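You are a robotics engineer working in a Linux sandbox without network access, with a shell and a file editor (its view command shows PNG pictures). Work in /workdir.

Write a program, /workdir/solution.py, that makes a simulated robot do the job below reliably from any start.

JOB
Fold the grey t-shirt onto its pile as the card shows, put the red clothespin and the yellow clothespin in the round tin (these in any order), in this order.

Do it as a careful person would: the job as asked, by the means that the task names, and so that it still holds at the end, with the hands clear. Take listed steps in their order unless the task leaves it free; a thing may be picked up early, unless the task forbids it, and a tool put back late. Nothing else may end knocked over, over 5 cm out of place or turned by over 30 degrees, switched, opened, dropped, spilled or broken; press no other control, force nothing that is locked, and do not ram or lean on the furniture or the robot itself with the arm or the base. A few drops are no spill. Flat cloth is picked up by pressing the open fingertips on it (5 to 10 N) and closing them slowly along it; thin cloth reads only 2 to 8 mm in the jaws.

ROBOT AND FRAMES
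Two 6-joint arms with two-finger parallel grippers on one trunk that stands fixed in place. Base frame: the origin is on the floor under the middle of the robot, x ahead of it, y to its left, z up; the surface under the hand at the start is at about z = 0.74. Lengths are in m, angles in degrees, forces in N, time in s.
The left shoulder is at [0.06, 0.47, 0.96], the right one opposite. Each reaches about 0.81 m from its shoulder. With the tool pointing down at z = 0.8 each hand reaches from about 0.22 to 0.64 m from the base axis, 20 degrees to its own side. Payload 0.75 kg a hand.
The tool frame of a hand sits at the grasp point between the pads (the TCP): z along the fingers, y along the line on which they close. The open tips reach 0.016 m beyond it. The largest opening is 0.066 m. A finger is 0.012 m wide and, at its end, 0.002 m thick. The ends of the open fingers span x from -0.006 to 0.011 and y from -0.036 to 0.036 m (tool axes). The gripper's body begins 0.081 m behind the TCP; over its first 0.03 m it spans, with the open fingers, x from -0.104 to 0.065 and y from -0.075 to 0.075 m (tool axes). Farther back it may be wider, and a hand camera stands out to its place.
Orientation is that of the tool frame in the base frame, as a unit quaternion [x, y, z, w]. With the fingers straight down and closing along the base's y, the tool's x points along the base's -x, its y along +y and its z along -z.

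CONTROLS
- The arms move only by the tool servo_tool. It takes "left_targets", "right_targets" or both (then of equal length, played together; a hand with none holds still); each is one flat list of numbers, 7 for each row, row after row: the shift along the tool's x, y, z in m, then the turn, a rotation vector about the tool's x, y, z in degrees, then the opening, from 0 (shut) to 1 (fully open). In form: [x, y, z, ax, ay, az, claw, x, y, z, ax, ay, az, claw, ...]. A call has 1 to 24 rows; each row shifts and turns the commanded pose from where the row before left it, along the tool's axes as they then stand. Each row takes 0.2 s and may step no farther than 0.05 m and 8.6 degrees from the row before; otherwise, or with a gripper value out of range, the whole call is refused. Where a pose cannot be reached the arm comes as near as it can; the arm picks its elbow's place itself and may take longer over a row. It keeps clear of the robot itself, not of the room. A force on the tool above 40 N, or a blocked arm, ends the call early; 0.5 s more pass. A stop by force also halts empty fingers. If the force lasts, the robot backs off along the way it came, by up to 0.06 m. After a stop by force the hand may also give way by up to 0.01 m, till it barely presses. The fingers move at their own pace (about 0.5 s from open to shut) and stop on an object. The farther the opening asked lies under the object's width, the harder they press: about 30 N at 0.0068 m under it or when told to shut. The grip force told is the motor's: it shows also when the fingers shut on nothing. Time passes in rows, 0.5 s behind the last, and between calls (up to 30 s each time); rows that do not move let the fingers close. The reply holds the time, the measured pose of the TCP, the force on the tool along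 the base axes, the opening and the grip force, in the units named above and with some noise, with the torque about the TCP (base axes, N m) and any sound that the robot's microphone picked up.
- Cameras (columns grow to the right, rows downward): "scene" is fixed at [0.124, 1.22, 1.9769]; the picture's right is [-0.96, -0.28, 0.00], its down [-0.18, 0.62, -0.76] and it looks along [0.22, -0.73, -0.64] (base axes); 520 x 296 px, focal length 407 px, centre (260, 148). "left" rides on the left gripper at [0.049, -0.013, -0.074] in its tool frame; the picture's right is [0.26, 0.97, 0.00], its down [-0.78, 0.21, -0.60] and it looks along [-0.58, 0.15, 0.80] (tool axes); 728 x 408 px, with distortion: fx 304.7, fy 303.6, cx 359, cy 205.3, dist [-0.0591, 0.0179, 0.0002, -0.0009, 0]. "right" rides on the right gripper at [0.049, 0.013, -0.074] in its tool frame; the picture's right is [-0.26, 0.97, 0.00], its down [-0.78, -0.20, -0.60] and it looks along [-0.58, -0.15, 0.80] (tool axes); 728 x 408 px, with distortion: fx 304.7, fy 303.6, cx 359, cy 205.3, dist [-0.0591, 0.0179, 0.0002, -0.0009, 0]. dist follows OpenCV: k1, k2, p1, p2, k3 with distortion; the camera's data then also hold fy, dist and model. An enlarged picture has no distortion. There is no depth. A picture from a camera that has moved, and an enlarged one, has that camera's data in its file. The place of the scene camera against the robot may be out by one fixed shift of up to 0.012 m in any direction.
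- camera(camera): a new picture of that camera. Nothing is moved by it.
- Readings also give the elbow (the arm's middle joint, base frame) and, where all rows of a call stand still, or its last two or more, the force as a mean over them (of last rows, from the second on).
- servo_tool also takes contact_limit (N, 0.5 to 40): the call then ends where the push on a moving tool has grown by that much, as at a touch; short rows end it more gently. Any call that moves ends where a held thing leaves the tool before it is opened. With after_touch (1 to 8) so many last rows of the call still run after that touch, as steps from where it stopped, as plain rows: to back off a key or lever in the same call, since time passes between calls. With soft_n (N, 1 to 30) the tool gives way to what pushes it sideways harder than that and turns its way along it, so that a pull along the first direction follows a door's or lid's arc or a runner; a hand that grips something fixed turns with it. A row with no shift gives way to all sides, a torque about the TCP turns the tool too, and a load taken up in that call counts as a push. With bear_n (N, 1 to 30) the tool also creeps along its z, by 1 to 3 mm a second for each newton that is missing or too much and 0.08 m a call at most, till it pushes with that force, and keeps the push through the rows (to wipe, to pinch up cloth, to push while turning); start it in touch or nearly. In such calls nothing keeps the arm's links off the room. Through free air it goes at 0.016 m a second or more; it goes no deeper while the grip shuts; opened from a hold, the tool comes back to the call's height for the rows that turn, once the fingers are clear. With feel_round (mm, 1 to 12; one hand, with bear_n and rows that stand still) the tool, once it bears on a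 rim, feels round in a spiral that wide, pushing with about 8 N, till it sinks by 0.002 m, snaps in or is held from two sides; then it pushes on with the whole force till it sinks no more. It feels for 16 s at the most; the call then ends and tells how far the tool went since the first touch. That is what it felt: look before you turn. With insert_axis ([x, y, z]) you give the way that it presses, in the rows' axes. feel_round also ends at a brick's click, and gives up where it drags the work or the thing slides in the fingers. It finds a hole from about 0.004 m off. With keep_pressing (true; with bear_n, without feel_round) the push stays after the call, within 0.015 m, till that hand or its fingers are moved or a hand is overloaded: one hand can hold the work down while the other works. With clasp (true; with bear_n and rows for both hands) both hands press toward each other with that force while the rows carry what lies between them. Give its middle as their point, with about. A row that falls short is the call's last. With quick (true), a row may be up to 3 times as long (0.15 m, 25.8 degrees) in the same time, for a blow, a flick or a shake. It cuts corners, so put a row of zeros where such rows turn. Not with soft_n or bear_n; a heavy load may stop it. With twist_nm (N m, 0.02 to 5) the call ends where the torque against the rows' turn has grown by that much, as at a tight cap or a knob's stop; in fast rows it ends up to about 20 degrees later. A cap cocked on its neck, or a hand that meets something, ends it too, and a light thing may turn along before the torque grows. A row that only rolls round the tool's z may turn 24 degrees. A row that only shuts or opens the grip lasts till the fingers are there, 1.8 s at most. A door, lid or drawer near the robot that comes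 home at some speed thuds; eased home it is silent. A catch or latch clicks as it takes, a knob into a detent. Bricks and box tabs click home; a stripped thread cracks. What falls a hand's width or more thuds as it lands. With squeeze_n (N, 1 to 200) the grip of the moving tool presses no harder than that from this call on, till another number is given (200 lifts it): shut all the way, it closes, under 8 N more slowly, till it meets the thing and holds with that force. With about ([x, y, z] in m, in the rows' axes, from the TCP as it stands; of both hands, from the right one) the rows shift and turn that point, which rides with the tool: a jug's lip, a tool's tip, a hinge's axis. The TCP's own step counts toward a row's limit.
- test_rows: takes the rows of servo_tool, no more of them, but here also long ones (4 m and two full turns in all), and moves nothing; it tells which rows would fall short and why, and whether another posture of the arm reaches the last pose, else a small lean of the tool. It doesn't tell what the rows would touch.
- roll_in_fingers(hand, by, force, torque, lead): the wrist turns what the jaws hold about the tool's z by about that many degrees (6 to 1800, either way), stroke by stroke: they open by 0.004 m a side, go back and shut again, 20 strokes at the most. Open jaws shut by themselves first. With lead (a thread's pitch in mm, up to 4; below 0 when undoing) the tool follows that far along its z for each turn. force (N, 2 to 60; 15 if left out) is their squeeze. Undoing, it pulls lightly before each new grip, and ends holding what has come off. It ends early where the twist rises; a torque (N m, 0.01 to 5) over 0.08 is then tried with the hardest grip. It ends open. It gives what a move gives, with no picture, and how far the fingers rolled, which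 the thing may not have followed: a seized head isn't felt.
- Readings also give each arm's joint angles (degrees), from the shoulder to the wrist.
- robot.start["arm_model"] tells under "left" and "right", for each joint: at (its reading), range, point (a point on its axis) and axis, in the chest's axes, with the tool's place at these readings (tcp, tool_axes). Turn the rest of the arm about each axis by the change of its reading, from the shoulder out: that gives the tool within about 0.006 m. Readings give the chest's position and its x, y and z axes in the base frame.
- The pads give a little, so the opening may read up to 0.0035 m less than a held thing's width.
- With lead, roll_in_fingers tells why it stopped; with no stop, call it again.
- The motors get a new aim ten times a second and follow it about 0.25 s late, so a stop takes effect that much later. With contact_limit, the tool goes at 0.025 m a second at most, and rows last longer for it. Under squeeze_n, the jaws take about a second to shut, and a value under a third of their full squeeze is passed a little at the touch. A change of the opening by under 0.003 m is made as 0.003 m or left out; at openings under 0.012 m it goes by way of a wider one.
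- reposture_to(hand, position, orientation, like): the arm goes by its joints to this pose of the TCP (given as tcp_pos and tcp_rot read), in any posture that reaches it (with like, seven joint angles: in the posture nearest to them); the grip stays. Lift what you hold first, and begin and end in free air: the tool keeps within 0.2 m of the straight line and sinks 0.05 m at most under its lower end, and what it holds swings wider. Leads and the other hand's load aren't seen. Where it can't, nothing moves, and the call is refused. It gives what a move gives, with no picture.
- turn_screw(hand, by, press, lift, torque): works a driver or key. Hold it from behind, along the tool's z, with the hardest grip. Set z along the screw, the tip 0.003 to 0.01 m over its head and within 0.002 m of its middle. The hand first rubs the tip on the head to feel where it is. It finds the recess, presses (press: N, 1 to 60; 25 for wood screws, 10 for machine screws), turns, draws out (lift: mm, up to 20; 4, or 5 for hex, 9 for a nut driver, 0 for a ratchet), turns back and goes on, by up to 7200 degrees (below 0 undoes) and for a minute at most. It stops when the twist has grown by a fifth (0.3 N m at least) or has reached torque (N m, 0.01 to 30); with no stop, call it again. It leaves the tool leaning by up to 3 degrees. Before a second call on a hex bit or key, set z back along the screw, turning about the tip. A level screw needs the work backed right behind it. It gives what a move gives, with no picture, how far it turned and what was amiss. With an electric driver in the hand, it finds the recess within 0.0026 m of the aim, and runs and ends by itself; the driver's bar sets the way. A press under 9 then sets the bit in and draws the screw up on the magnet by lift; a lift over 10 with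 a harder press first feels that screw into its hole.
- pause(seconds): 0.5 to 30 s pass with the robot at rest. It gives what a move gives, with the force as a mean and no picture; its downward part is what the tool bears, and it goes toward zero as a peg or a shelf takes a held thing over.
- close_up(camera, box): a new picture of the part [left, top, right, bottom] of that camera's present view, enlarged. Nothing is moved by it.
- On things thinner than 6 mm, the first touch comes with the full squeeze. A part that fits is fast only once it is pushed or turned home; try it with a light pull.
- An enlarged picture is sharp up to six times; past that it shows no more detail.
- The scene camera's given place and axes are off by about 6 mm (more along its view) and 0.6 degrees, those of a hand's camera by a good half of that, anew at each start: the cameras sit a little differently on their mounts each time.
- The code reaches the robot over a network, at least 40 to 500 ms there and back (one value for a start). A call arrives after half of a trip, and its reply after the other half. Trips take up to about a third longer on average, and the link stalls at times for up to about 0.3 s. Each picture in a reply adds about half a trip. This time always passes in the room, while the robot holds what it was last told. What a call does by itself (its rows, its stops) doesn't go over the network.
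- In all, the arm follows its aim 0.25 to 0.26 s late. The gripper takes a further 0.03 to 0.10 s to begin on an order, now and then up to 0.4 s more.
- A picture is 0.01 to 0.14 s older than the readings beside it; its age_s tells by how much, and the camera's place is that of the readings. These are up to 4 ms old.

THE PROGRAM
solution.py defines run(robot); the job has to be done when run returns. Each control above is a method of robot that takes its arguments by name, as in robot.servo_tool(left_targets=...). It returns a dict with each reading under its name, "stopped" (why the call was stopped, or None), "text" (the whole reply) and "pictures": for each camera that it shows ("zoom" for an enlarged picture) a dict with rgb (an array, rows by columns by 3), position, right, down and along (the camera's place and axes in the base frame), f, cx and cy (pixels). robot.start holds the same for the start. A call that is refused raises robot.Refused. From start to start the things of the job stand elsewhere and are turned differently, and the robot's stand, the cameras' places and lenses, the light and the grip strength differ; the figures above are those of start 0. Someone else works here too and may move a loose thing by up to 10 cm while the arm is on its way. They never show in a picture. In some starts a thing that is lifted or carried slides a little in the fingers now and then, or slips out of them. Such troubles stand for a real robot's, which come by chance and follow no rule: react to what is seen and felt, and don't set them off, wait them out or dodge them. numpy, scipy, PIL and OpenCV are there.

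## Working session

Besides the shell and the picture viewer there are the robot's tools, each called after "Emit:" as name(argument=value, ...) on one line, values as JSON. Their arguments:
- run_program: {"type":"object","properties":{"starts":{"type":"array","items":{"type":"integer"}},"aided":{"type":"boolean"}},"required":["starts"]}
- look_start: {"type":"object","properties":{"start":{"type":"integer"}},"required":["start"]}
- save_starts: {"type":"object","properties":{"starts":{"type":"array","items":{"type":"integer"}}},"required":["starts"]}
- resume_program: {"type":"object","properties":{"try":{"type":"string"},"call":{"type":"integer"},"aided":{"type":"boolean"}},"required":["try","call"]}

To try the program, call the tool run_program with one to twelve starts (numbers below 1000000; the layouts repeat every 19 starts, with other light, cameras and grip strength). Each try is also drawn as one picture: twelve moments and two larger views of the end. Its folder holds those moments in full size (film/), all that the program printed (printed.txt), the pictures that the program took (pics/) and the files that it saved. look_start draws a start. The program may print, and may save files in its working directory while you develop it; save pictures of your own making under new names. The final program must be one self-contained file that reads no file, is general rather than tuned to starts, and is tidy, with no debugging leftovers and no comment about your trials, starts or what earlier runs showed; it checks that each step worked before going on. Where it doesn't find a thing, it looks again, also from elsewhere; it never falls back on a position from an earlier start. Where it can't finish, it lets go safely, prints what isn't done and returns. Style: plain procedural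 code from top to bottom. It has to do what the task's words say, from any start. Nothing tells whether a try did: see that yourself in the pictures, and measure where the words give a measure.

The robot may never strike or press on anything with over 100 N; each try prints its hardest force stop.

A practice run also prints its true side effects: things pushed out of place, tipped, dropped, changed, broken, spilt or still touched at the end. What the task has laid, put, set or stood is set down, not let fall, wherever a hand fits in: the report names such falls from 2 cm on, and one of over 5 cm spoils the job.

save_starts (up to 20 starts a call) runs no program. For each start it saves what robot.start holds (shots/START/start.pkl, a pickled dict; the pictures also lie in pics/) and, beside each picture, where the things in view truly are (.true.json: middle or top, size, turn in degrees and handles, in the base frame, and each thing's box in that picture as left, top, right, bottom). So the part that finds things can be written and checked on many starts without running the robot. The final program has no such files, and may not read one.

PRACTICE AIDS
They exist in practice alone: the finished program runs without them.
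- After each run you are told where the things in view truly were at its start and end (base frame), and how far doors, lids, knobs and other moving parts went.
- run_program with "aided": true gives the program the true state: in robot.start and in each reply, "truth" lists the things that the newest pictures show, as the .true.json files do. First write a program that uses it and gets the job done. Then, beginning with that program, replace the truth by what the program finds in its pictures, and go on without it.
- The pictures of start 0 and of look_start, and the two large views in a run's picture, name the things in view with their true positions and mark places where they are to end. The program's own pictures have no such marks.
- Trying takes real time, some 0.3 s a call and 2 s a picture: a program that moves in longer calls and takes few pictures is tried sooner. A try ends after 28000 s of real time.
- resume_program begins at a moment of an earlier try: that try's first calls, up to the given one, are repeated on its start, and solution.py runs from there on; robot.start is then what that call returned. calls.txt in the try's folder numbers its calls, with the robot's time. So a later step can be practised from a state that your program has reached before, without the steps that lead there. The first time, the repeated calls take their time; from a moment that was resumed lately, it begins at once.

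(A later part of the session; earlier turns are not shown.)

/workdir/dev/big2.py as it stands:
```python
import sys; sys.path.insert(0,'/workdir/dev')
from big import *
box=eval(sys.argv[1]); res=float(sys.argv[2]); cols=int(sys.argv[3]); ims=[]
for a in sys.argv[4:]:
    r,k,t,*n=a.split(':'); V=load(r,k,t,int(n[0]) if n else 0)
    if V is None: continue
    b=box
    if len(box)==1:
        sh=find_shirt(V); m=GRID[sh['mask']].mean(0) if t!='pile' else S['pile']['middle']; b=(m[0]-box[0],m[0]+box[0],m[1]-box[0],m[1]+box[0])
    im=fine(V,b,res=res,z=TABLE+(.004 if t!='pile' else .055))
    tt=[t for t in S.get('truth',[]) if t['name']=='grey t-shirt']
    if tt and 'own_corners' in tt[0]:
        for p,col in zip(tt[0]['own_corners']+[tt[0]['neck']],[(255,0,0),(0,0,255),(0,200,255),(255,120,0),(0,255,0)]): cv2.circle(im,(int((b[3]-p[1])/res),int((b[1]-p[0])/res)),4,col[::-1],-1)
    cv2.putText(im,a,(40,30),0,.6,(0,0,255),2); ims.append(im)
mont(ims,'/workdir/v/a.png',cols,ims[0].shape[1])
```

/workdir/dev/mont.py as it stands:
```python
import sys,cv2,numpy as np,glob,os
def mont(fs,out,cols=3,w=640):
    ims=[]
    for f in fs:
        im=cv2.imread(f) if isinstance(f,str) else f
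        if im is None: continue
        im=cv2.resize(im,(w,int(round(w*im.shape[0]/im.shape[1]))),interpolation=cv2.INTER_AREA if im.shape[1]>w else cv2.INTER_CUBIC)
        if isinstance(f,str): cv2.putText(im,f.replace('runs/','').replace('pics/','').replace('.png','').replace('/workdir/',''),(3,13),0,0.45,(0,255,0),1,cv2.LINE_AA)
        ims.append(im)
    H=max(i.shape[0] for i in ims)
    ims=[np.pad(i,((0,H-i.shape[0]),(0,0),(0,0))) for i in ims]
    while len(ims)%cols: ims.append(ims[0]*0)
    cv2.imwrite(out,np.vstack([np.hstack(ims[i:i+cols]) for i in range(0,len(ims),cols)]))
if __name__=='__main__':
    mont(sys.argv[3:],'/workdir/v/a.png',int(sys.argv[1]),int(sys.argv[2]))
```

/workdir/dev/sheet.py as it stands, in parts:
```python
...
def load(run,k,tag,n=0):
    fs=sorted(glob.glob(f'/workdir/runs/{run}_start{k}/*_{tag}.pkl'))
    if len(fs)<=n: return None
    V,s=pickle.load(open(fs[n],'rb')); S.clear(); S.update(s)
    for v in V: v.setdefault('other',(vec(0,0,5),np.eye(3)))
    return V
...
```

View /workdir/v/a.png

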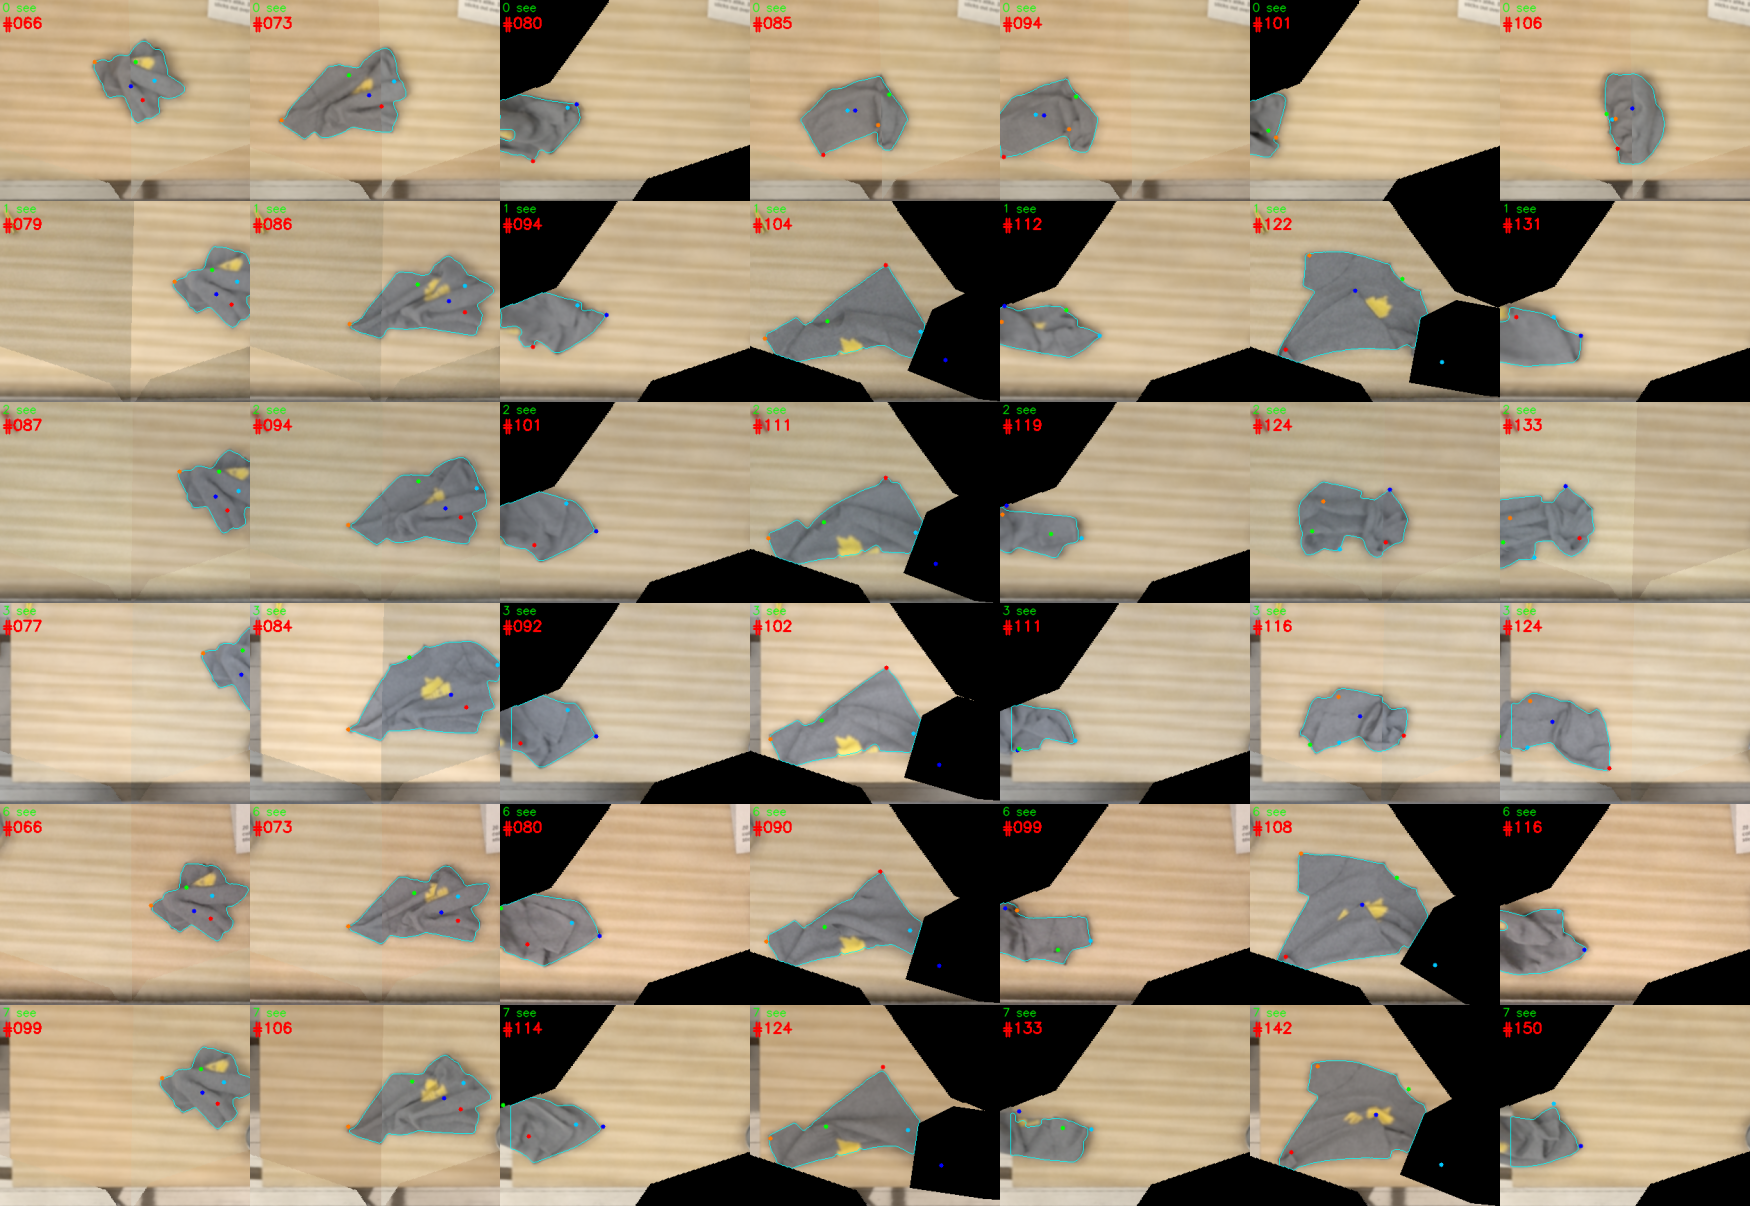

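```bash
cd /workdir; grep -v "^#.* see {" runs/013_start6/notes.txt | cut -c1-260 | tail -62; grep " pile {" runs/013_start[367]/notes.txt | cut -c1-900
```

```text
#92 t=182 real=1176 < take_corner True
#93 t=183 real=1204 > take_tail
#102 t=207 real=1506 pinch (0.6, 6.0, 0.0) real 102 [('right', array([0.3554, 0.1368]), 149, 'lean', 26, 'op', 0.0031, 23.2, 'tips', array([0.3542, 0.1341, 0.7544]))]
#102 t=207 real=1506 < take_tail 0.42263378852681066
#105 t=214 real=1594 lay (0.42263378852681066, (0.24, 0.31)) True apart 0.412 [(0.0035, [3.0, -1.7, 0.9]), (0.0031, [1.6, 1.2, 5.3])]
#108 t=220 real=1660 fit -36 [0.1539 0.2232] gap 0.0035 edge 0.69 print 0.0016
#110 t=236 real=1872 pinch (0.6, 6.0, 0.0) real 212 [('left', array([0.5837, 0.1452]), 55, 'lean', 9, 'op', 0.0031, 24.8, 'tips', array([0.5797, 0.1433, 0.7655]))]
#110 t=236 real=1872 right hand in pattern [0.2234 0.3176]
#111 t=237 real=1895 > take_tail
#119 t=260 real=2152 pinch (0.6, 6.0, 0.0) real 103 [('right', array([0.3258, 0.152 ]), 160, 'lean', 27, 'op', 0.0043, 25.0, 'tips', array([0.3234, 0.1537, 0.7668]))]
#119 t=260 real=2152 < take_tail 0.4162726119057556
#122 t=267 real=2269 lay (0.4162726119057556, (0.24, 0.31)) True apart 0.406 [(0.0027, [2.6, -0.7, 4.0]), (0.0039, [0.6, 0.3, 4.5])]
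#125 t=274 real=2355 fit 54 [ 0.1888 -0.1181] gap 0.0049 edge 0.59 print 0.0046
#127 t=289 real=2548 pinch (0.6, 6.0, 0.0) real 193 [('left', array([0.5729, 0.0907]), 44, 'lean', 14, 'op', 0.0031, 25.4, 'tips', array([0.5655, 0.0884, 0.7614]))]
#127 t=289 real=2548 right hand in pattern [0.0925 0.0379]
#130 t=297 real=2693 lay (0.3837290201911188, (0.27, 0.385), None) True apart 0.369 [(0.0031, [1.1, -1.7, 4.6]), (0.0039, [1.5, 1.4, 4.0])]
#131 t=299 real=2718 < open_out None
#134 t=304 real=2729 fit 86 [ 0.408  -0.1614] gap 0.0021 edge 0.95 print 0.0
#134 t=304 real=2729 > turn_over, face up False
#137 t=320 real=2863 pinch (0.6, 6.0, 0.0) real 134 [('left', array([0.5575, 0.2558]), -4, 'lean', 2, 'op', 0.0035, 24.7, 'tips', array([0.5499, 0.2571, 0.7559])), ('right', array([ 0.5175, -0.1512]), 175, 'lean', 1, 'op', 0.0047, 2.8, 'tips', array([ 0.5135, 
#140 t=328 real=2959 lay (0.4281773011875479, (0.27, 0.385), None) True apart 0.416 [(0.0035, [1.2, -1.7, 4.7]), (0.0043, [1.5, 1.4, 4.3])]
#141 t=328 real=2962 release at [array([0.2847, 0.2702, 0.7619]), array([ 0.2878, -0.1459,  0.761 ])] [0.0035, 0.0043]
#142 t=330 real=2979 < turn_over True
#146 t=336 real=2987 fit 88 [ 0.364  -0.1619] gap 0.0031 edge 0.85 print 0.0022
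#146 t=336 real=2987 > turn_over, face up True
#149 t=353 real=3099 pinch (0.6, 6.0, 0.0) real 112 [('left', array([0.4971, 0.2636]), -2, 'lean', 2, 'op', 0.0031, 25.0, 'tips', array([0.4904, 0.2636, 0.7602])), ('right', array([ 0.4763, -0.1512]), 179, 'lean', 2, 'op', 0.0027, 25.1, 'tips', array([ 0.4704,
#152 t=361 real=3199 lay (0.4281773011875479, (0.27, 0.385), np.float64(0.06)) True apart 0.418 [(0.0027, [1.2, -1.0, 5.0]), (0.0023, [1.6, 1.4, 3.8])]
#153 t=361 real=3203 release at [array([0.2894, 0.2684, 0.7592]), array([ 0.2869, -0.1494,  0.7602])] [0.0027, 0.0023]
#154 t=363 real=3219 < turn_over True
#158 t=369 real=3230 fit 88 [ 0.372  -0.1659] gap 0.0031 edge 0.87 print 0.0
#158 t=369 real=3230 > near_fold
#158 t=369 real=3230 near fold [-0.1016 -0.1147] 0.0032614012281212247
#158 t=369 real=3230 < near_fold [[ 0.2705 -0.1623]
 [ 0.273   0.2879]]
#158 t=369 real=3230 > fold_far_side
#160 t=380 real=3296 pinch (0.6, 6.0, 0.0) real 66 [('left', array([0.6196, 0.1963]), 55, 'lean', 11, 'op', 0.0031, 24.9, 'tips', array([0.6117, 0.1946, 0.7578])), ('right', array([ 0.5307, -0.1568]), 180, 'lean', 2, 'op', 0.0027, 25.0, 'tips', array([ 0.5235,
#162 t=384 real=3366 release at [array([0.3462, 0.1938, 0.7646]), array([ 0.4269, -0.1543,  0.7533])] [0.0031, 0.0027]
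#163 t=386 real=3393 < fold_far_side True
#168 t=394 real=3413 > fold_hem
#168 t=394 real=3413 > box_of
#168 t=394 real=3413 < box_of {'middle': array([0.3749, 0.0698]), 'up': array([-0.0104,  0.9999]), 'length': np.float64(0.48515530069772866), 'width': np.float64(0.1944766096395782), 'full': np.float64(0.9520583674413463)}
#170 t=409 real=3520 pinch (0.6, 6.0, 0.0) real 107 [('left', array([ 0.3029, -0.1549]), 21, 'lean', 23, 'op', 0.0062, 5.9, 'tips', array([ 0.301 , -0.151 ,  0.7632])), ('right', array([ 0.4502, -0.1544]), 91, 'lean', 2, 'op', 0.0062, 7.1, 'tips', array([ 0.44
#172 t=414 real=3608 release at [array([0.3047, 0.0726, 0.776 ]), array([0.4419, 0.0914, 0.7714])] [0.0047, 0.0062]
#173 t=417 real=3634 < fold_hem True
#177 t=420 real=3649 > put_on_pile
#177 t=420 real=3649 > box_of
#177 t=420 real=3649 < box_of {'middle': array([0.3574, 0.0217]), 'up': array([-0.0298,  0.9996]), 'length': np.float64(0.24335428667814601), 'width': np.float64(0.22005123934015441), 'full': np.float64(0.8649044934887608)}
#179 t=430 real=3740 pinch (1.0, 6.0, 0.003) real 91 [('right', array([ 0.3601, -0.0683]), 92, 'lean', 1, 'op', 0.0086, 21.9, 'tips', array([ 0.3538, -0.0692,  0.7589]))]
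#184 t=440 real=3973 release at [array([ 0.3328, -0.457 ,  0.8343])] [0.0078]
#185 t=443 real=4021 < put_on_pile True
#192 t=459 real=4085 pile {'centre': [0.389, -0.458, 0.797], 'corners': [[0.502, -0.544, 0.795], [0.531, -0.408, 0.782], [0.297, -0.353, 0.798], [0.281, -0.545, 0.795]], 'top_z': 0.828, 'own_corners': [[0.512, -0.46, 0.799], [0.502, -0.535, 0.791], [0.432, -0.
#193 t=459 real=4087 < fold_shirt True
#193 t=459 real=4087 > bring
#203 t=477 real=4123 < bring True
#203 t=477 real=4123 > put_in_tin
#216 t=502 real=4185 > is_in_tin
#218 t=504 real=4190 < is_in_tin True
#218 t=504 real=4190 < put_in_tin True
#218 t=504 real=4190 > put_in_tin
#231 t=528 real=4242 > is_in_tin
#233 t=531 real=4246 < is_in_tin True
#233 t=531 real=4246 < put_in_tin True
runs/013_start3/notes.txt:#210 t=489 real=4050 pile {'centre': [0.472, -0.588, 0.803], 'corners': [[0.388, -0.702, 0.787], [0.607, -0.632, 0.784], [0.551, -0.475, 0.756], [0.358, -0.558, 0.793]], 'top_z': 0.84, 'own_corners': [[0.497, -0.542, 0.783], [0.549, -0.618, 0.783], [0.523, -0.523, 0.81], [0.539, -0.559, 0.778]], 'lies_open': 0.23, 'neck': [0.565, -0.563, 0.772]}
runs/013_start6/notes.txt:#192 t=459 real=4085 pile {'centre': [0.389, -0.458, 0.797], 'corners': [[0.502, -0.544, 0.795], [0.531, -0.408, 0.782], [0.297, -0.353, 0.798], [0.281, -0.545, 0.795]], 'top_z': 0.828, 'own_corners': [[0.512, -0.46, 0.799], [0.502, -0.535, 0.791], [0.432, -0.412, 0.804], [0.404, -0.504, 0.796]], 'lies_open': 0.25, 'neck': [0.517, -0.459, 0.801]}
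```

```bash
cd /workdir; python dev/big2.py "(0.2,0.72,-0.3,0.36)" 0.001 3 013:6:see:11 013:6:see:12 013:6:see:13 013:7:see:11 013:7:see:12 013:7:see:13; ls runs/013_start6 | tr '\n' ' '
```

```text
030_see.pkl 066_see.pkl 073_see.pkl 078_hang.jpg 080_see.pkl 083_hang.jpg 085_hang.jpg 090_see.pkl 097_hang.jpg 099_see.pkl 102_hang.jpg 104_hang.jpg 108_see.pkl 114_hang.jpg 116_see.pkl 119_hang.jpg 121_hang.jpg 125_see.pkl 129_hang.jpg 134_see.pkl 139_hang.jpg 141_release.jpg 145_see.pkl 146_flat.jpg 151_hang.jpg 153_release.jpg 157_see.pkl 158_flat.jpg 162_release.jpg 167_see.pkl 168_flat.jpg 172_release.jpg 176_see.pkl 177_flat.jpg 182_hang.jpg 184_release.jpg 192_pile.pkl 193_pile.jpg calls.txt film film.png log.pkl notes.txt pics printed.txt solution.py 
```

View /workdir/v/a.png

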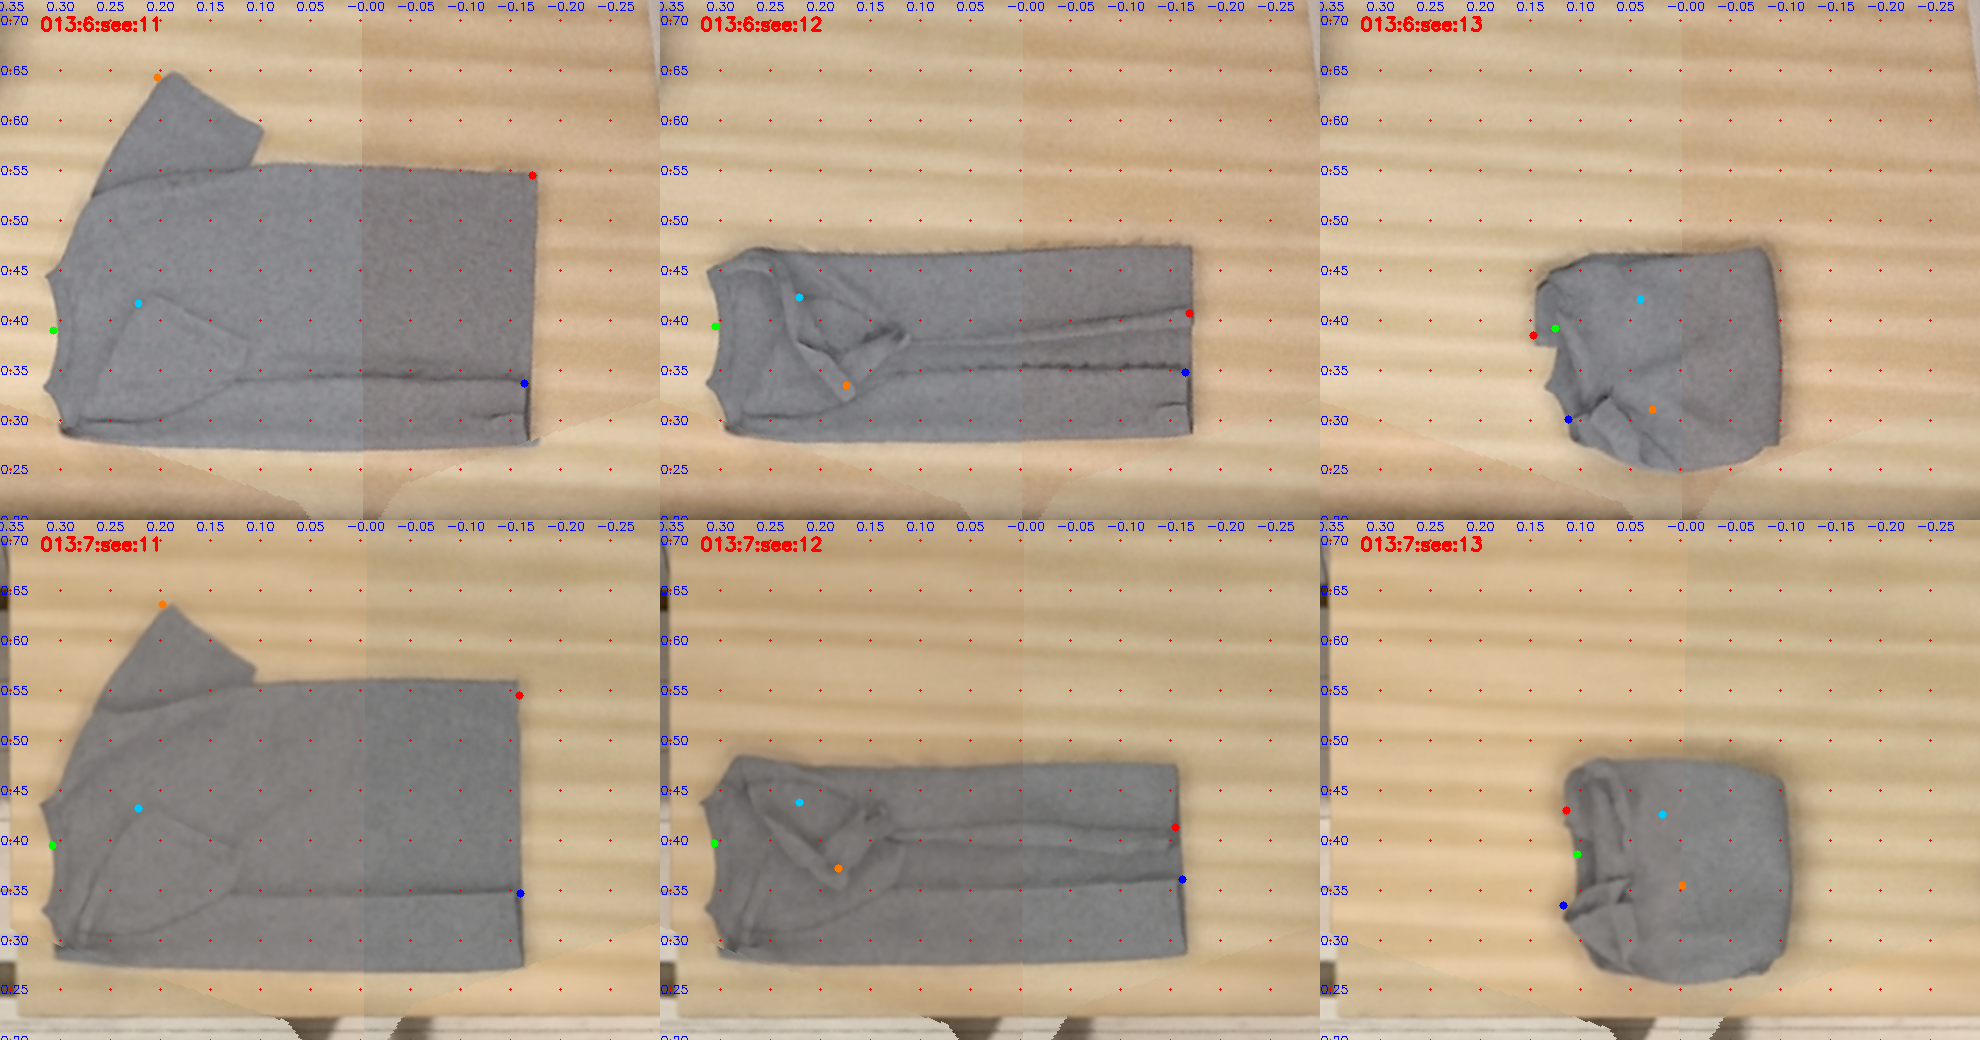

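```bash
cd /workdir; ls runs/013_start7/*.jpg | tail -8; python dev/mont.py 4 480 runs/013_start6/172_release.jpg runs/013_start6/182_hang.jpg runs/013_start6/184_release.jpg runs/013_start6/193_pile.jpg $(ls runs/013_start7/*.jpg | tail -5 | grep -v flat); cp v/a.png v/b.png; python dev/big2.py "(0.19,)" 0.0007 3 013:6:pile 013:7:pile 013:3:pile
```

```text
runs/013_start7/189_release.jpg
runs/013_start7/195_flat.jpg
runs/013_start7/199_release.jpg
runs/013_start7/205_flat.jpg
runs/013_start7/210_release.jpg
runs/013_start7/215_flat.jpg
runs/013_start7/220_hang.jpg
runs/013_start7/222_release.jpg
```

View /workdir/v/b.png

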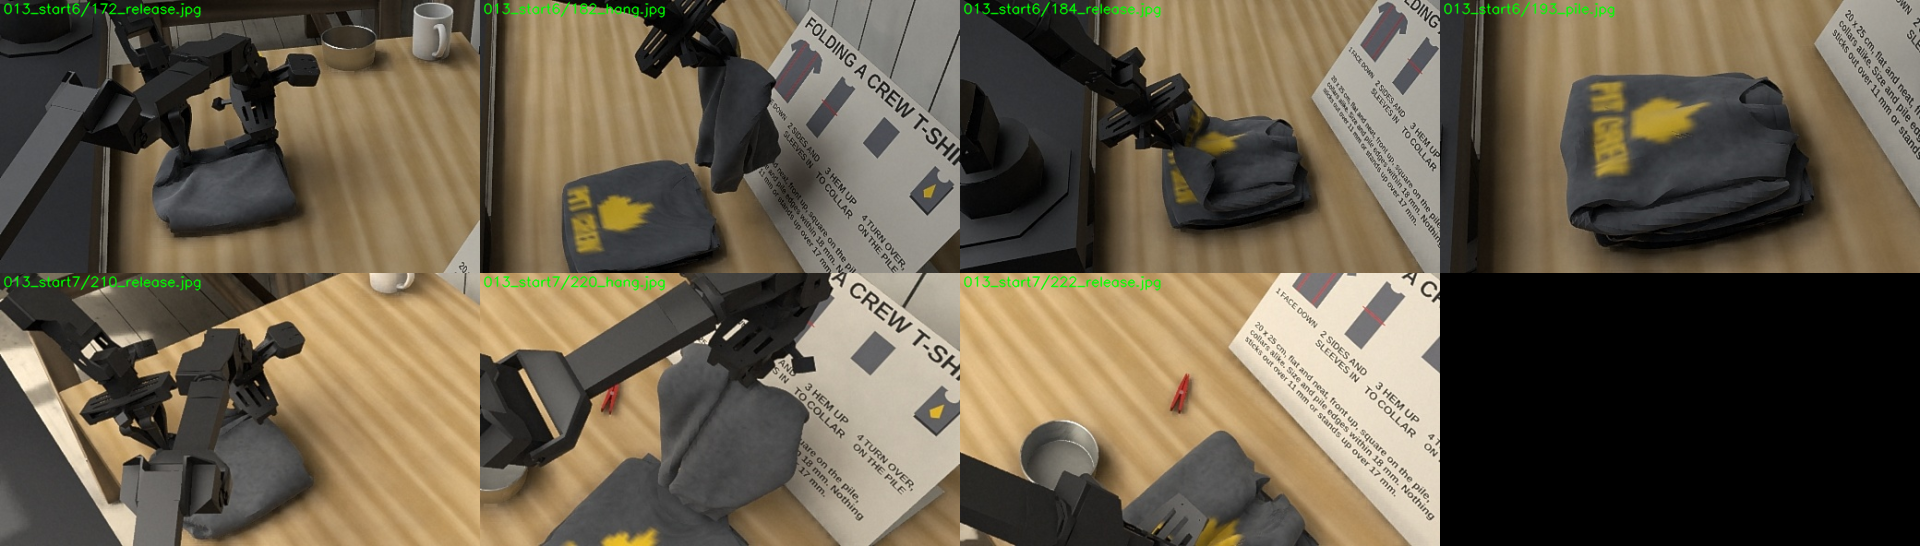

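View /workdir/v/a.png

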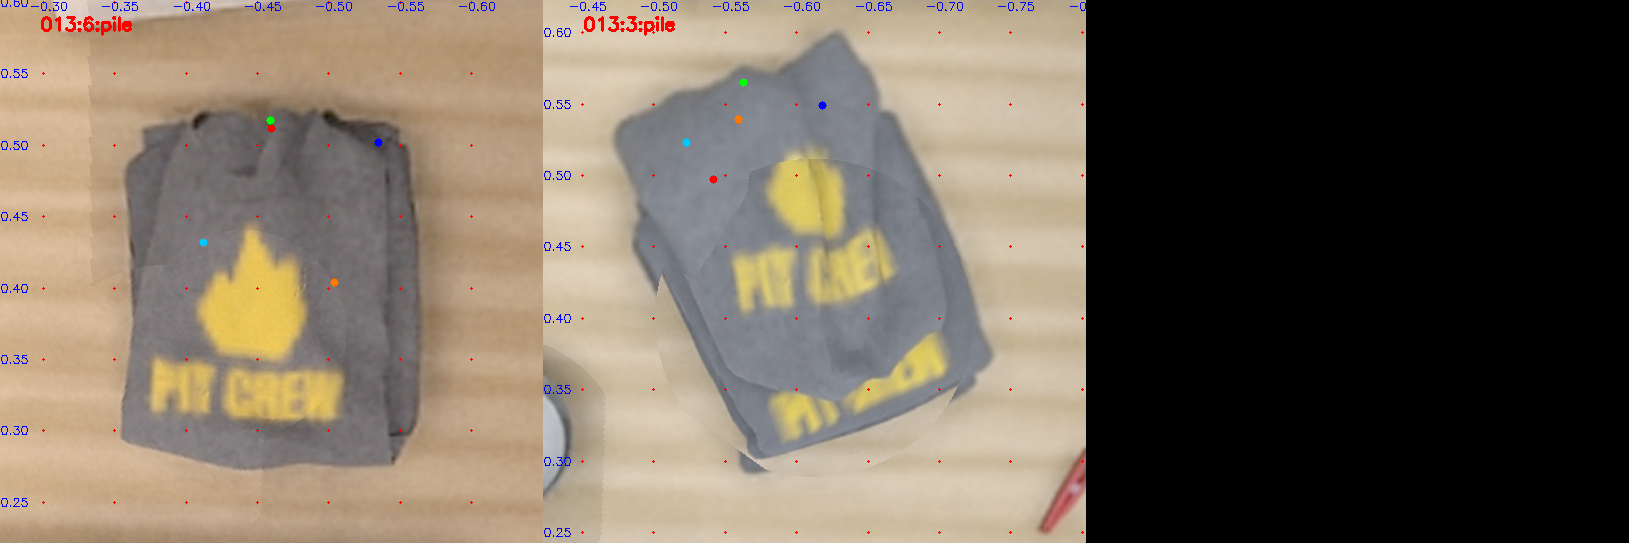

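```bash
cd /workdir; cat > /tmp/st.py <<'E'
import pickle,glob,numpy as np
rows=[]
for f in sorted(glob.glob('runs/01[03]_start*/log.pkl')+glob.glob('runs/009_start*/log.pkl')):
    L=pickle.load(open(f,'rb'))
    for i,(n,a,r,t) in enumerate(L):
        if 'left_tcp_pos' not in r: continue
        if r.get('stopped'):
            print(f.split('/')[1],i+1,r['stopped'][:150],[ (h,r[h+'_joint angles'][3],r[h+'_tcp_pos'],r[h+'_force']) for h in('left','right') if h+'_targets' in a])
        for h in ('left','right'):
            if n=='servo_tool' and h+'_targets' in a and r[h+'_tcp_pos'][2]>0.85: rows.append((r[h+'_joint angles'][3],np.linalg.norm(r[h+'_force'])))
rows=np.array(rows)
for a,b in((0,22),(22,25),(25,28),(28,32),(32,38),(38,50),(50,180)):
    m=(rows[:,0]>=a)&(rows[:,0]<b)
    if m.any(): print(a,b,m.sum(),np.percentile(rows[m,1],[50,90,100]).round(1))
L=pickle.load(open('runs/013_start11/log.pkl','rb'))
print([r['text'] for n,a,r,t in L if r.get('stopped')][0])
E
python /tmp/st.py
```

```text
009_start0 113 stopped in row 5 (left hand): the force on the tool passed its limit at 66 N (the readings are from after the stop); the commanded pose is now the mea [('left', 135.6, [0.2565, 0.271, 0.758], [-2.5, 1.2, 5.9])]
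009_start0 141 stopped in row 5 (left hand): the force on the tool passed its limit at 54 N (the readings are from after the stop); the commanded pose is now the mea [('left', 138.4, [0.264, 0.2904, 0.7562], [-2.5, 0.7, 2.7])]
009_start1 121 stopped in row 5 (left hand): the force on the tool passed its limit at 46 N (the readings are from after the stop); the commanded pose is now the mea [('left', 124.1, [0.3329, 0.2681, 0.7578], [-0.5, -0.2, 3.4])]
009_start10 130 stopped in row 6 (right hand): the force on the tool passed its limit at 46 N (the readings are from after the stop); the commanded pose is now the me [('right', 113.2, [0.2603, -0.1472, 0.7572], [-3.3, -4.5, -0.3])]
009_start10 159 stopped in row 9 (left hand): the held thing left the tool; the commanded pose is now the measured one [('left', 71.8, [0.5279, 0.242, 0.7572], [4.1, -2.7, 3.2]), ('right', 63.9, [0.5237, -0.1804, 0.7594], [-5.8, -3.4, 0.9])]
009_start10 171 stopped in row 9 (left hand): the held thing left the tool; the commanded pose is now the measured one [('left', 114.4, [0.3805, 0.2746, 0.7575], [-0.8, 0.7, 3.4]), ('right', 48.8, [0.5691, -0.0993, 0.7586], [-2.5, -1.6, 2.5])]
009_start11 70 stopped in row 8 (right hand): the held thing left the tool; the commanded pose is now the measured one [('right', 45.8, [0.6025, -0.1431, 0.7568], [-6.0, -2.8, 1.2])]
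009_start11 87 stopped in row 8 (left hand): the held thing left the tool; the commanded pose is now the measured one [('left', 97.5, [0.4065, 0.181, 0.7618], [-2.2, 2.6, 3.2])]
009_start11 97 stopped in row 6 (right hand): the force on the tool passed its limit at 44 N (the readings are from after the stop); the commanded pose is now the me [('right', 113.7, [0.2919, -0.1652, 0.7553], [2.5, 4.2, 1.3])]
009_start11 159 stopped in row 5 (left hand): the force on the tool passed its limit at 47 N (the readings are from after the stop); the commanded pose is now the mea [('left', 135.2, [0.2944, 0.2988, 0.758], [-2.4, 1.5, 3.1])]
009_start11 163 stopped in row 6 (right hand): the held thing left the tool; the commanded pose is now the measured one [('right', 90.4, [0.3283, -0.079, 0.7611], [0.6, -1.6, 2.0])]
009_start14 107 stopped in row 9 (left hand): the force on the tool passed its limit at 44 N (the readings are from after the stop); the commanded pose is now the mea [('left', 125.6, [0.2884, 0.2157, 0.7552], [-4.0, 3.8, 2.4])]
009_start17 106 stopped in row 9 (right hand): the held thing left the tool; the commanded pose is now the measured one [('right', 47.1, [0.5378, -0.0698, 0.7628], [-11.7, -10.0, 1.4])]
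009_start17 125 stopped in row 5 (left hand): the force on the tool passed its limit at 47 N (the readings are from after the stop); the commanded pose is now the mea [('left', 123.8, [0.3449, 0.2717, 0.759], [1.2, -1.2, 2.0])]
009_start18 94 stopped in row 8 (right hand): the held thing left the tool; the commanded pose is now the measured one [('right', 47.9, [0.5236, -0.1049, 0.7571], [2.2, 2.4, 1.1])]
009_start18 113 stopped in row 7 (right hand): the force on the tool passed its limit at 48 N (the readings are from after the stop); the commanded pose is now the me [('right', 118.6, [0.2585, -0.1778, 0.7549], [-1.1, -1.1, -0.6])]
009_start18 130 stopped in row 5 (left hand): the force on the tool passed its limit at 51 N (the readings are from after the stop); the commanded pose is now the mea [('left', 112.7, [0.3106, 0.1723, 0.7636], [-1.0, 2.0, 2.6])]
009_start18 141 stopped in row 7 (left hand): the held thing left the tool; the commanded pose is now the measured one [('left', 79.8, [0.4989, 0.2344, 0.7581], [-5.0, 2.1, 2.6]), ('right', 69.2, [0.4871, -0.1555, 0.7579], [-1.2, -1.2, 3.0])]
009_start18 153 stopped in row 5 (left hand): the held thing left the tool; the commanded pose is now the measured one [('left', 106.5, [0.3919, 0.2286, 0.7585], [-0.8, 0.9, 5.5]), ('right', 81.0, [0.4762, -0.2, 0.758], [2.7, 3.1, 2.9])]
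009_start18 165 stopped in row 5 (left hand): the force on the tool passed its limit at 49 N (the readings are from after the stop); the commanded pose is now the mea [('left', 112.4, [0.3917, 0.2794, 0.7586], [-3.5, 2.0, 3.3]), ('right', 47.1, [0.5361, -0.132, 0.758], [0.7, 1.1, 0.8])]
009_start18 177 stopped in row 6 (left hand): the force on the tool passed its limit at 47 N (the readings are from after the stop); the commanded pose is now the mea [('left', 110.2, [0.3893, 0.2546, 0.7581], [-1.5, 0.3, 1.3]), ('right', 55.7, [0.5247, -0.1582, 0.7578], [8.9, 5.8, 0.4])]
009_start18 189 stopped in row 5 (left hand): the force on the tool passed its limit at 46 N (the readings are from after the stop); the commanded pose is now the mea [('left', 113.0, [0.3869, 0.2758, 0.7588], [-2.4, 0.3, 3.7]), ('right', 46.5, [0.5465, -0.1318, 0.7587], [-1.5, -2.9, 2.5])]
009_start2 124 stopped in row 8 (right hand): the held thing left the tool; the commanded pose is now the measured one [('right', 112.6, [0.2874, -0.1484, 0.7599], [-0.5, -1.2, 3.3])]
009_start2 145 stopped in row 5 (left hand): the force on the tool passed its limit at 53 N (the readings are from after the stop); the commanded pose is now the mea [('left', 133.0, [0.2719, 0.2523, 0.7591], [-2.0, 0.7, 3.1])]
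009_start4 104 stopped in row 8 (right hand): the held thing left the tool; the commanded pose is now the measured one [('right', 68.3, [0.508, -0.1469, 0.7597], [-5.9, -5.1, 1.7])]
009_start4 145 stopped in row 8 (right hand): the held thing left the tool; the commanded pose is now the measured one [('right', 52.3, [0.3778, 0.029, 0.7643], [-2.1, -1.2, 2.9])]
009_start4 158 stopped in row 9 (right hand): the held thing left the tool; the commanded pose is now the measured one [('right', 49.7, [0.4313, 0.089, 0.7649], [-4.0, -4.3, 0.9])]
009_start4 172 stopped in row 6 (right hand): the held thing left the tool; the commanded pose is now the measured one [('right', 48.4, [0.3761, 0.0374, 0.7637], [-1.5, -2.5, 2.6])]
009_start5 85 stopped in row 9 (right hand): the held thing left the tool; the commanded pose is now the measured one [('right', 116.3, [0.3452, -0.2266, 0.7577], [0.4, 0.9, 3.6])]
009_start5 132 stopped in row 6 (left hand): the held thing left the tool; the commanded pose is now the measured one [('left', 114.4, [0.3904, 0.2668, 0.7583], [-0.5, 0.1, 3.9]), ('right', 50.9, [0.5091, -0.1148, 0.7577], [5.7, 5.8, 2.2])]
009_start5 177 stopped in row 5 (left hand): the force on the tool passed its limit at 48 N (the readings are from after the stop); the commanded pose is now the mea [('left', 123.2, [0.347, 0.2765, 0.7579], [-0.5, 0.4, 2.8]), ('right', 46.6, [0.5274, -0.1283, 0.7577], [9.7, 7.6, 2.2])]
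009_start5 189 stopped in row 5 (left hand): the force on the tool passed its limit at 47 N (the readings are from after the stop); the commanded pose is now the mea [('left', 124.5, [0.3387, 0.2774, 0.7579], [0.7, -0.2, 3.6]), ('right', 48.7, [0.5775, -0.0869, 0.7585], [-3.3, -2.2, 1.0])]
009_start5 201 stopped in row 6 (left hand): the held thing left the tool; the commanded pose is now the measured one [('left', 117.5, [0.3657, 0.2568, 0.7578], [-1.3, 0.4, 4.6]), ('right', 50.4, [0.5222, -0.1286, 0.7577], [4.0, 2.9, 2.4])]
009_start8 95 stopped in row 8 (right hand): the held thing left the tool; the commanded pose is now the measured one [('right', 79.0, [0.4096, -0.0914, 0.7573], [-2.2, -3.5, 2.4])]
009_start8 135 stopped in row 4 (left hand): the force on the tool passed its limit at 40 N (the readings are from after the stop); the commanded pose is now the mea [('left', 139.0, [0.2568, 0.2987, 0.7553], [-2.7, 3.1, -0.3])]
009_start8 143 stopped in row 8 (right hand): the held thing left the tool; the commanded pose is now the measured one [('right', 50.6, [0.2788, 0.1547, 0.7613], [-3.5, -7.8, 2.8])]
009_start8 180 stopped in row 9 (right hand): the held thing left the tool; the commanded pose is now the measured one [('right', 51.8, [0.432, 0.0555, 0.7592], [0.2, 0.7, 1.7])]
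010_start1 89 stopped in row 8 (left hand): the force on the tool passed its limit at 40 N (the readings are from after the stop); the commanded pose is now the mea [('left', 74.1, [0.3778, 0.0641, 0.7555], [-5.0, 6.8, 1.0])]
010_start1 107 stopped in row 8 (left hand): the held thing left the tool; the commanded pose is now the measured one [('left', 47.2, [0.4669, -0.002, 0.7623], [0.7, -0.3, 2.5])]
010_start1 152 stopped in row 6 (right hand): the force on the tool passed its limit at 40 N (the readings are from after the stop); the commanded pose is now the me [('right', 47.3, [0.3722, 0.0788, 0.7534], [-7.6, -14.5, 1.3])]
010_start11 51 stopped in row 1 (right hand): the force on the tool passed its limit at 40 N (the readings are from after the stop); the commanded pose is now the me [('right', 112.1, [0.3313, -0.7385, 0.7569], [1.3, 0.0, 3.1])]
010_start11 128 stopped in row 9 (right hand): the held thing left the tool; the commanded pose is now the measured one [('right', 46.1, [0.3682, 0.0195, 0.7577], [3.6, 6.5, 2.5])]
010_start11 172 stopped in row 9 (right hand): the held thing left the tool; the commanded pose is now the measured one [('right', 58.0, [0.3726, -0.0027, 0.7563], [-0.7, 0.7, 2.4])]
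010_start11 209 stopped in row 6 (left hand): the held thing left the tool; the commanded pose is now the measured one [('left', 135.4, [0.3094, 0.3203, 0.7596], [-1.0, 0.8, 5.3])]
010_start14 77 stopped in row 9 (left hand): the force on the tool passed its limit at 40 N (the readings are from after the stop); the commanded pose is now the mea [('left', 75.7, [0.3819, 0.0633, 0.7549], [-2.3, 4.1, -0.5])]
010_start15 147 stopped in row 9 (left hand): the held thing left the tool; the commanded pose is now the measured one [('left', 107.8, [0.4226, 0.266, 0.7604], [-1.0, 0.5, 2.1]), ('right', 69.4, [0.4738, -0.126, 0.7582], [5.9, 4.5, 3.0])]
010_start18 36 stopped in row 5 (left hand): the force on the tool passed its limit at 40 N (the readings are from after the stop); the commanded pose is now the mea [('left', 112.5, [0.3611, 0.2413, 0.7561], [1.6, -1.6, -0.9])]
010_start18 114 stopped in row 7 (left hand): the held thing left the tool; the commanded pose is now the measured one [('left', 93.8, [0.466, 0.2636, 0.758], [0.1, 0.5, 2.2]), ('right', 74.9, [0.465, -0.1515, 0.7575], [-4.1, -3.1, 2.2])]
010_start18 127 stopped in row 9 (left hand): the held thing left the tool; the commanded pose is now the measured one [('left', 48.8, [0.6108, 0.1955, 0.7584], [3.1, -1.7, 0.8]), ('right', 56.3, [0.5211, -0.153, 0.7574], [-1.5, -0.6, 2.6])]
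010_start18 139 stopped in row 8 (right hand): the held thing left the tool; the commanded pose is now the measured one [('right', 96.1, [0.3811, -0.1571, 0.7579], [0.2, -0.1, 0.9])]
010_start2 97 stopped in row 8 (left hand): the force on the tool passed its limit at 40 N (the readings are from after the stop); the commanded pose is now the mea [('left', 78.1, [0.3761, 0.0746, 0.7562], [-2.7, 3.6, 0.1])]
010_start3 86 stopped in row 6 (left hand): the force on the tool passed its limit at 40 N (the readings are from after the stop); the commanded pose is now the mea [('left', 75.6, [0.3759, 0.0657, 0.7571], [-1.2, 2.0, 4.5])]
010_start3 204 stopped in row 9 (left hand): the held thing left the tool; the commanded pose is now the measured one [('left', 110.2, [0.4184, 0.2933, 0.7585], [-1.5, 0.0, 2.2])]
010_start4 108 stopped in row 7 (left hand): the force on the tool passed its limit at 40 N (the readings are from after the stop); the commanded pose is now the mea [('left', 111.5, [0.2628, 0.1373, 0.7574], [-1.8, 3.2, -1.1])]
010_start4 138 stopped in row 9 (right hand): the held thing left the tool; the commanded pose is now the measured one [('right', 50.9, [0.3905, 0.018, 0.7578], [0.2, 1.1, 2.9])]
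010_start6 101 stopped in row 8 (left hand): the held thing left the tool; the commanded pose is now the measured one [('left', 112.1, [0.3889, 0.2559, 0.7603], [-0.9, -0.3, 3.6])]
010_start8 39 stopped in row 6 (right hand): the force on the tool passed its limit at 40 N (the readings are from after the stop); the commanded pose is now the me [('right', 146.9, [0.2755, -0.3692, 0.755], [0.5, -0.4, 1.4])]
010_start8 92 stopped in row 6 (left hand): the held thing left the tool; the commanded pose is now the measured one [('left', 75.0, [0.3731, 0.0697, 0.754], [-4.6, 4.0, 0.4])]
010_start8 147 stopped in row 9 (left hand): the held thing left the tool; the commanded pose is now the measured one [('left', 100.4, [0.4534, 0.2881, 0.7574], [-2.1, -0.4, 2.4]), ('right', 47.8, [0.5243, -0.1003, 0.7578], [-1.4, 0.1, 0.8])]
010_start8 196 stopped in row 8 (right hand): the held thing left the tool; the commanded pose is now the measured one [('right', 82.9, [0.3664, -0.0694, 0.7589], [-1.8, -1.6, 2.6])]
010_start8 235 stopped in row 5 (right hand): the force on the tool passed its limit at 40 N (the readings are from after the stop); the commanded pose is now the me [('right', 145.0, [0.2741, -0.3544, 0.7566], [2.5, 0.9, -2.5])]
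013_start0 115 stopped in row 7 (left hand): the held thing left the tool; the commanded pose is now the measured one [('left', 90.2, [0.452, 0.2003, 0.7618], [4.4, -2.7, 2.3])]
013_start1 114 stopped in row 4 (right hand): the force on the tool passed its limit at 40 N (the readings are from after the stop); the commanded pose is now the me [('right', 46.9, [0.3467, 0.1122, 0.753], [-1.4, -4.2, 0.7])]
013_start11 92 stopped in row 7 (left hand): the held thing left the tool; the commanded pose is now the measured one [('left', 108.5, [0.3696, 0.1992, 0.7619], [0.2, 0.8, 3.2])]
013_start11 120 stopped in row 24 (left hand): the force on the tool passed its limit at 42 N (the readings are from after the stop); the commanded pose is now the me [('left', 57.8, [0.427, -0.0225, 1.2794], [7.7, -13.0, 6.9]), ('right', 69.2, [0.3481, -0.3569, 1.2855], [7.6, -1.3, 9.5])]
013_start11 122 stopped in row 10 (left hand): the force on the tool passed its limit at 41 N (the readings are from after the stop); the commanded pose is now the me [('left', 39.0, [0.4379, 0.0019, 1.0627], [2.2, -2.4, -3.9])]
013_start11 204 stopped in row 9 (left hand): the held thing left the tool; the commanded pose is now the measured one [('left', 52.6, [0.351, -0.1365, 0.7611], [2.2, -3.5, 1.5]), ('right', 67.5, [0.4918, -0.1463, 0.7586], [3.5, 2.5, 3.2])]
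013_start14 113 stopped in row 6 (right hand): the force on the tool passed its limit at 40 N (the readings are from after the stop); the commanded pose is now the me [('right', 48.1, [0.3643, 0.1045, 0.7618], [-5.7, -11.1, 0.8])]
013_start14 158 stopped in row 9 (left hand): the held thing left the tool; the commanded pose is now the measured one [('left', 50.4, [0.5447, 0.0031, 0.7623], [-1.7, 1.4, 2.5])]
013_start15 102 stopped in row 5 (right hand): the force on the tool passed its limit at 40 N (the readings are from after the stop); the commanded pose is now the me [('right', 51.2, [0.4039, 0.1357, 0.7575], [-2.3, -3.2, 1.2])]
013_start18 76 stopped in row 6 (left hand): the held thing left the tool; the commanded pose is now the measured one [('left', 72.4, [0.4466, 0.1184, 0.7577], [-3.7, 3.4, 2.3])]
013_start18 116 stopped in row 6 (left hand): the held thing left the tool; the commanded pose is now the measured one [('left', 107.4, [0.4373, 0.3174, 0.7614], [-2.0, 0.8, 4.9])]
013_start18 130 stopped in row 7 (left hand): the held thing left the tool; the commanded pose is now the measured one [('left', 50.6, [0.5108, 0.1167, 0.7595], [6.1, -5.2, 2.4])]
013_start18 139 stopped in row 5 (left hand): the held thing left the tool; the commanded pose is now the measured one [('left', 95.7, [0.452, 0.2485, 0.7601], [-0.5, -0.1, 3.2])]
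013_start18 161 stopped in row 9 (left hand): the held thing left the tool; the commanded pose is now the measured one [('left', 92.6, [0.4324, 0.2004, 0.757], [-0.8, 0.6, 2.3])]
013_start3 164 stopped in row 9 (right hand): the held thing left the tool; the commanded pose is now the measured one [('left', 87.6, [0.4928, 0.2577, 0.7586], [-6.0, 2.3, 2.7]), ('right', 72.2, [0.4725, -0.1451, 0.7591], [4.0, 2.4, 2.7])]
013_start3 187 stopped in row 8 (right hand): the held thing left the tool; the commanded pose is now the measured one [('left', 50.2, [0.3088, -0.1423, 0.7634], [4.4, -9.6, 0.4]), ('right', 81.6, [0.443, -0.1457, 0.7604], [-3.8, -3.6, 2.5])]
013_start4 99 stopped in row 8 (left hand): the held thing left the tool; the commanded pose is now the measured one [('left', 69.5, [0.5329, 0.2157, 0.7597], [4.3, -2.5, 2.3])]
013_start4 166 stopped in row 6 (left hand): the held thing left the tool; the commanded pose is now the measured one [('left', 81.8, [0.5038, 0.2333, 0.7634], [2.7, -1.1, 4.2])]
013_start4 183 stopped in row 1 (right hand): the force on the tool passed its limit at 40 N (the readings are from after the stop); the commanded pose is now the me [('right', 25.5, [0.4789, 0.0028, 0.8113], [8.3, 8.4, -3.0])]
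013_start7 184 stopped in row 9 (left hand): the held thing left the tool; the commanded pose is now the measured one [('left', 94.6, [0.4781, 0.2657, 0.759], [-2.5, 1.4, 3.0]), ('right', 62.6, [0.4995, -0.1246, 0.7576], [5.5, 4.7, 1.9])]
013_start7 207 stopped in row 9 (left hand): the held thing left the tool; the commanded pose is now the measured one [('left', 50.1, [0.3072, -0.1465, 0.767], [3.9, -11.5, 0.5]), ('right', 78.6, [0.4588, -0.137, 0.759], [4.6, 3.6, 3.1])]
013_start8 127 stopped in row 6 (left hand): the held thing left the tool; the commanded pose is now the measured one [('left', 61.7, [0.5156, 0.1627, 0.7609], [6.3, -4.3, 3.1])]
013_start8 149 stopped in row 5 (left hand): the held thing left the tool; the commanded pose is now the measured one [('left', 102.5, [0.4425, 0.2869, 0.759], [-0.8, 0.1, 2.1])]
013_start8 184 stopped in row 8 (left hand): the held thing left the tool; the commanded pose is now the measured one [('left', 75.6, [0.422, 0.1039, 0.7585], [-2.7, 3.3, 2.7])]
013_start8 192 stopped in row 6 (left hand): the held thing left the tool; the commanded pose is now the measured one [('left', 93.4, [0.4783, 0.2882, 0.7576], [-2.2, 0.9, 2.1])]
013_start8 209 stopped in row 7 (left hand): the held thing left the tool; the commanded pose is now the measured one [('left', 65.8, [0.4131, 0.0635, 0.7593], [-4.0, 4.2, 2.2])]
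0 22 158 [13.8 20.1 26.4]
22 25 198 [18.7 22.7 26.7]
25 28 211 [21.2 24.9 28. ]
28 32 205 [19.3 25.1 28.8]
32 38 201 [18.4 25.6 29.4]
38 50 1399 [15.3 18.9 27.2]
50 180 1980 [ 6.4 13.7 23.9]
t: 186.8
left_tcp_pos: [0.3696, 0.1992, 0.7619]
left_tcp_rot: [0.64, 0.768, -0.025, 0.026]
left_force: [0.2, 0.8, 3.2]
left_wrist_torque: [-0.17, -0.02, 0.07]
left_opening: 0.0198
left_grasp_force: 0.5
left_joint angles: [39.8, 30.6, 0.0, 108.5, 4.6, 38.0, -43.4]
left_elbow: [0.2171, 0.3389, 1.188]
right_tcp_pos: [0.2398, -0.2264, 1.3589]
right_tcp_rot: [0.322, 0.866, 0.343, -0.168]
right_force: [0.2, -0.9, 0.8]
right_wrist_torque: [-0.05, 0.05, 0.09]
right_opening: 0.066
right_grasp_force: 0.0
right_joint angles: [27.9, -4.5, 0.0, 42.4, 45.4, 113.3, 98.3]
right_elbow: [0.092, -0.453, 1.2639]
left joints allow a turn about the tool's z of: [130.0, -220.0]
chest position: [-0.0002, -0.0, 0.9601]
chest axes: [[1.0, 0.0, 0.0001], [0.0, 1.0, 0.0], [-0.0001, 0.0, 1.0]]
stopped in row 7 (left hand): the held thing left the tool; the commanded pose is now the measured one
```

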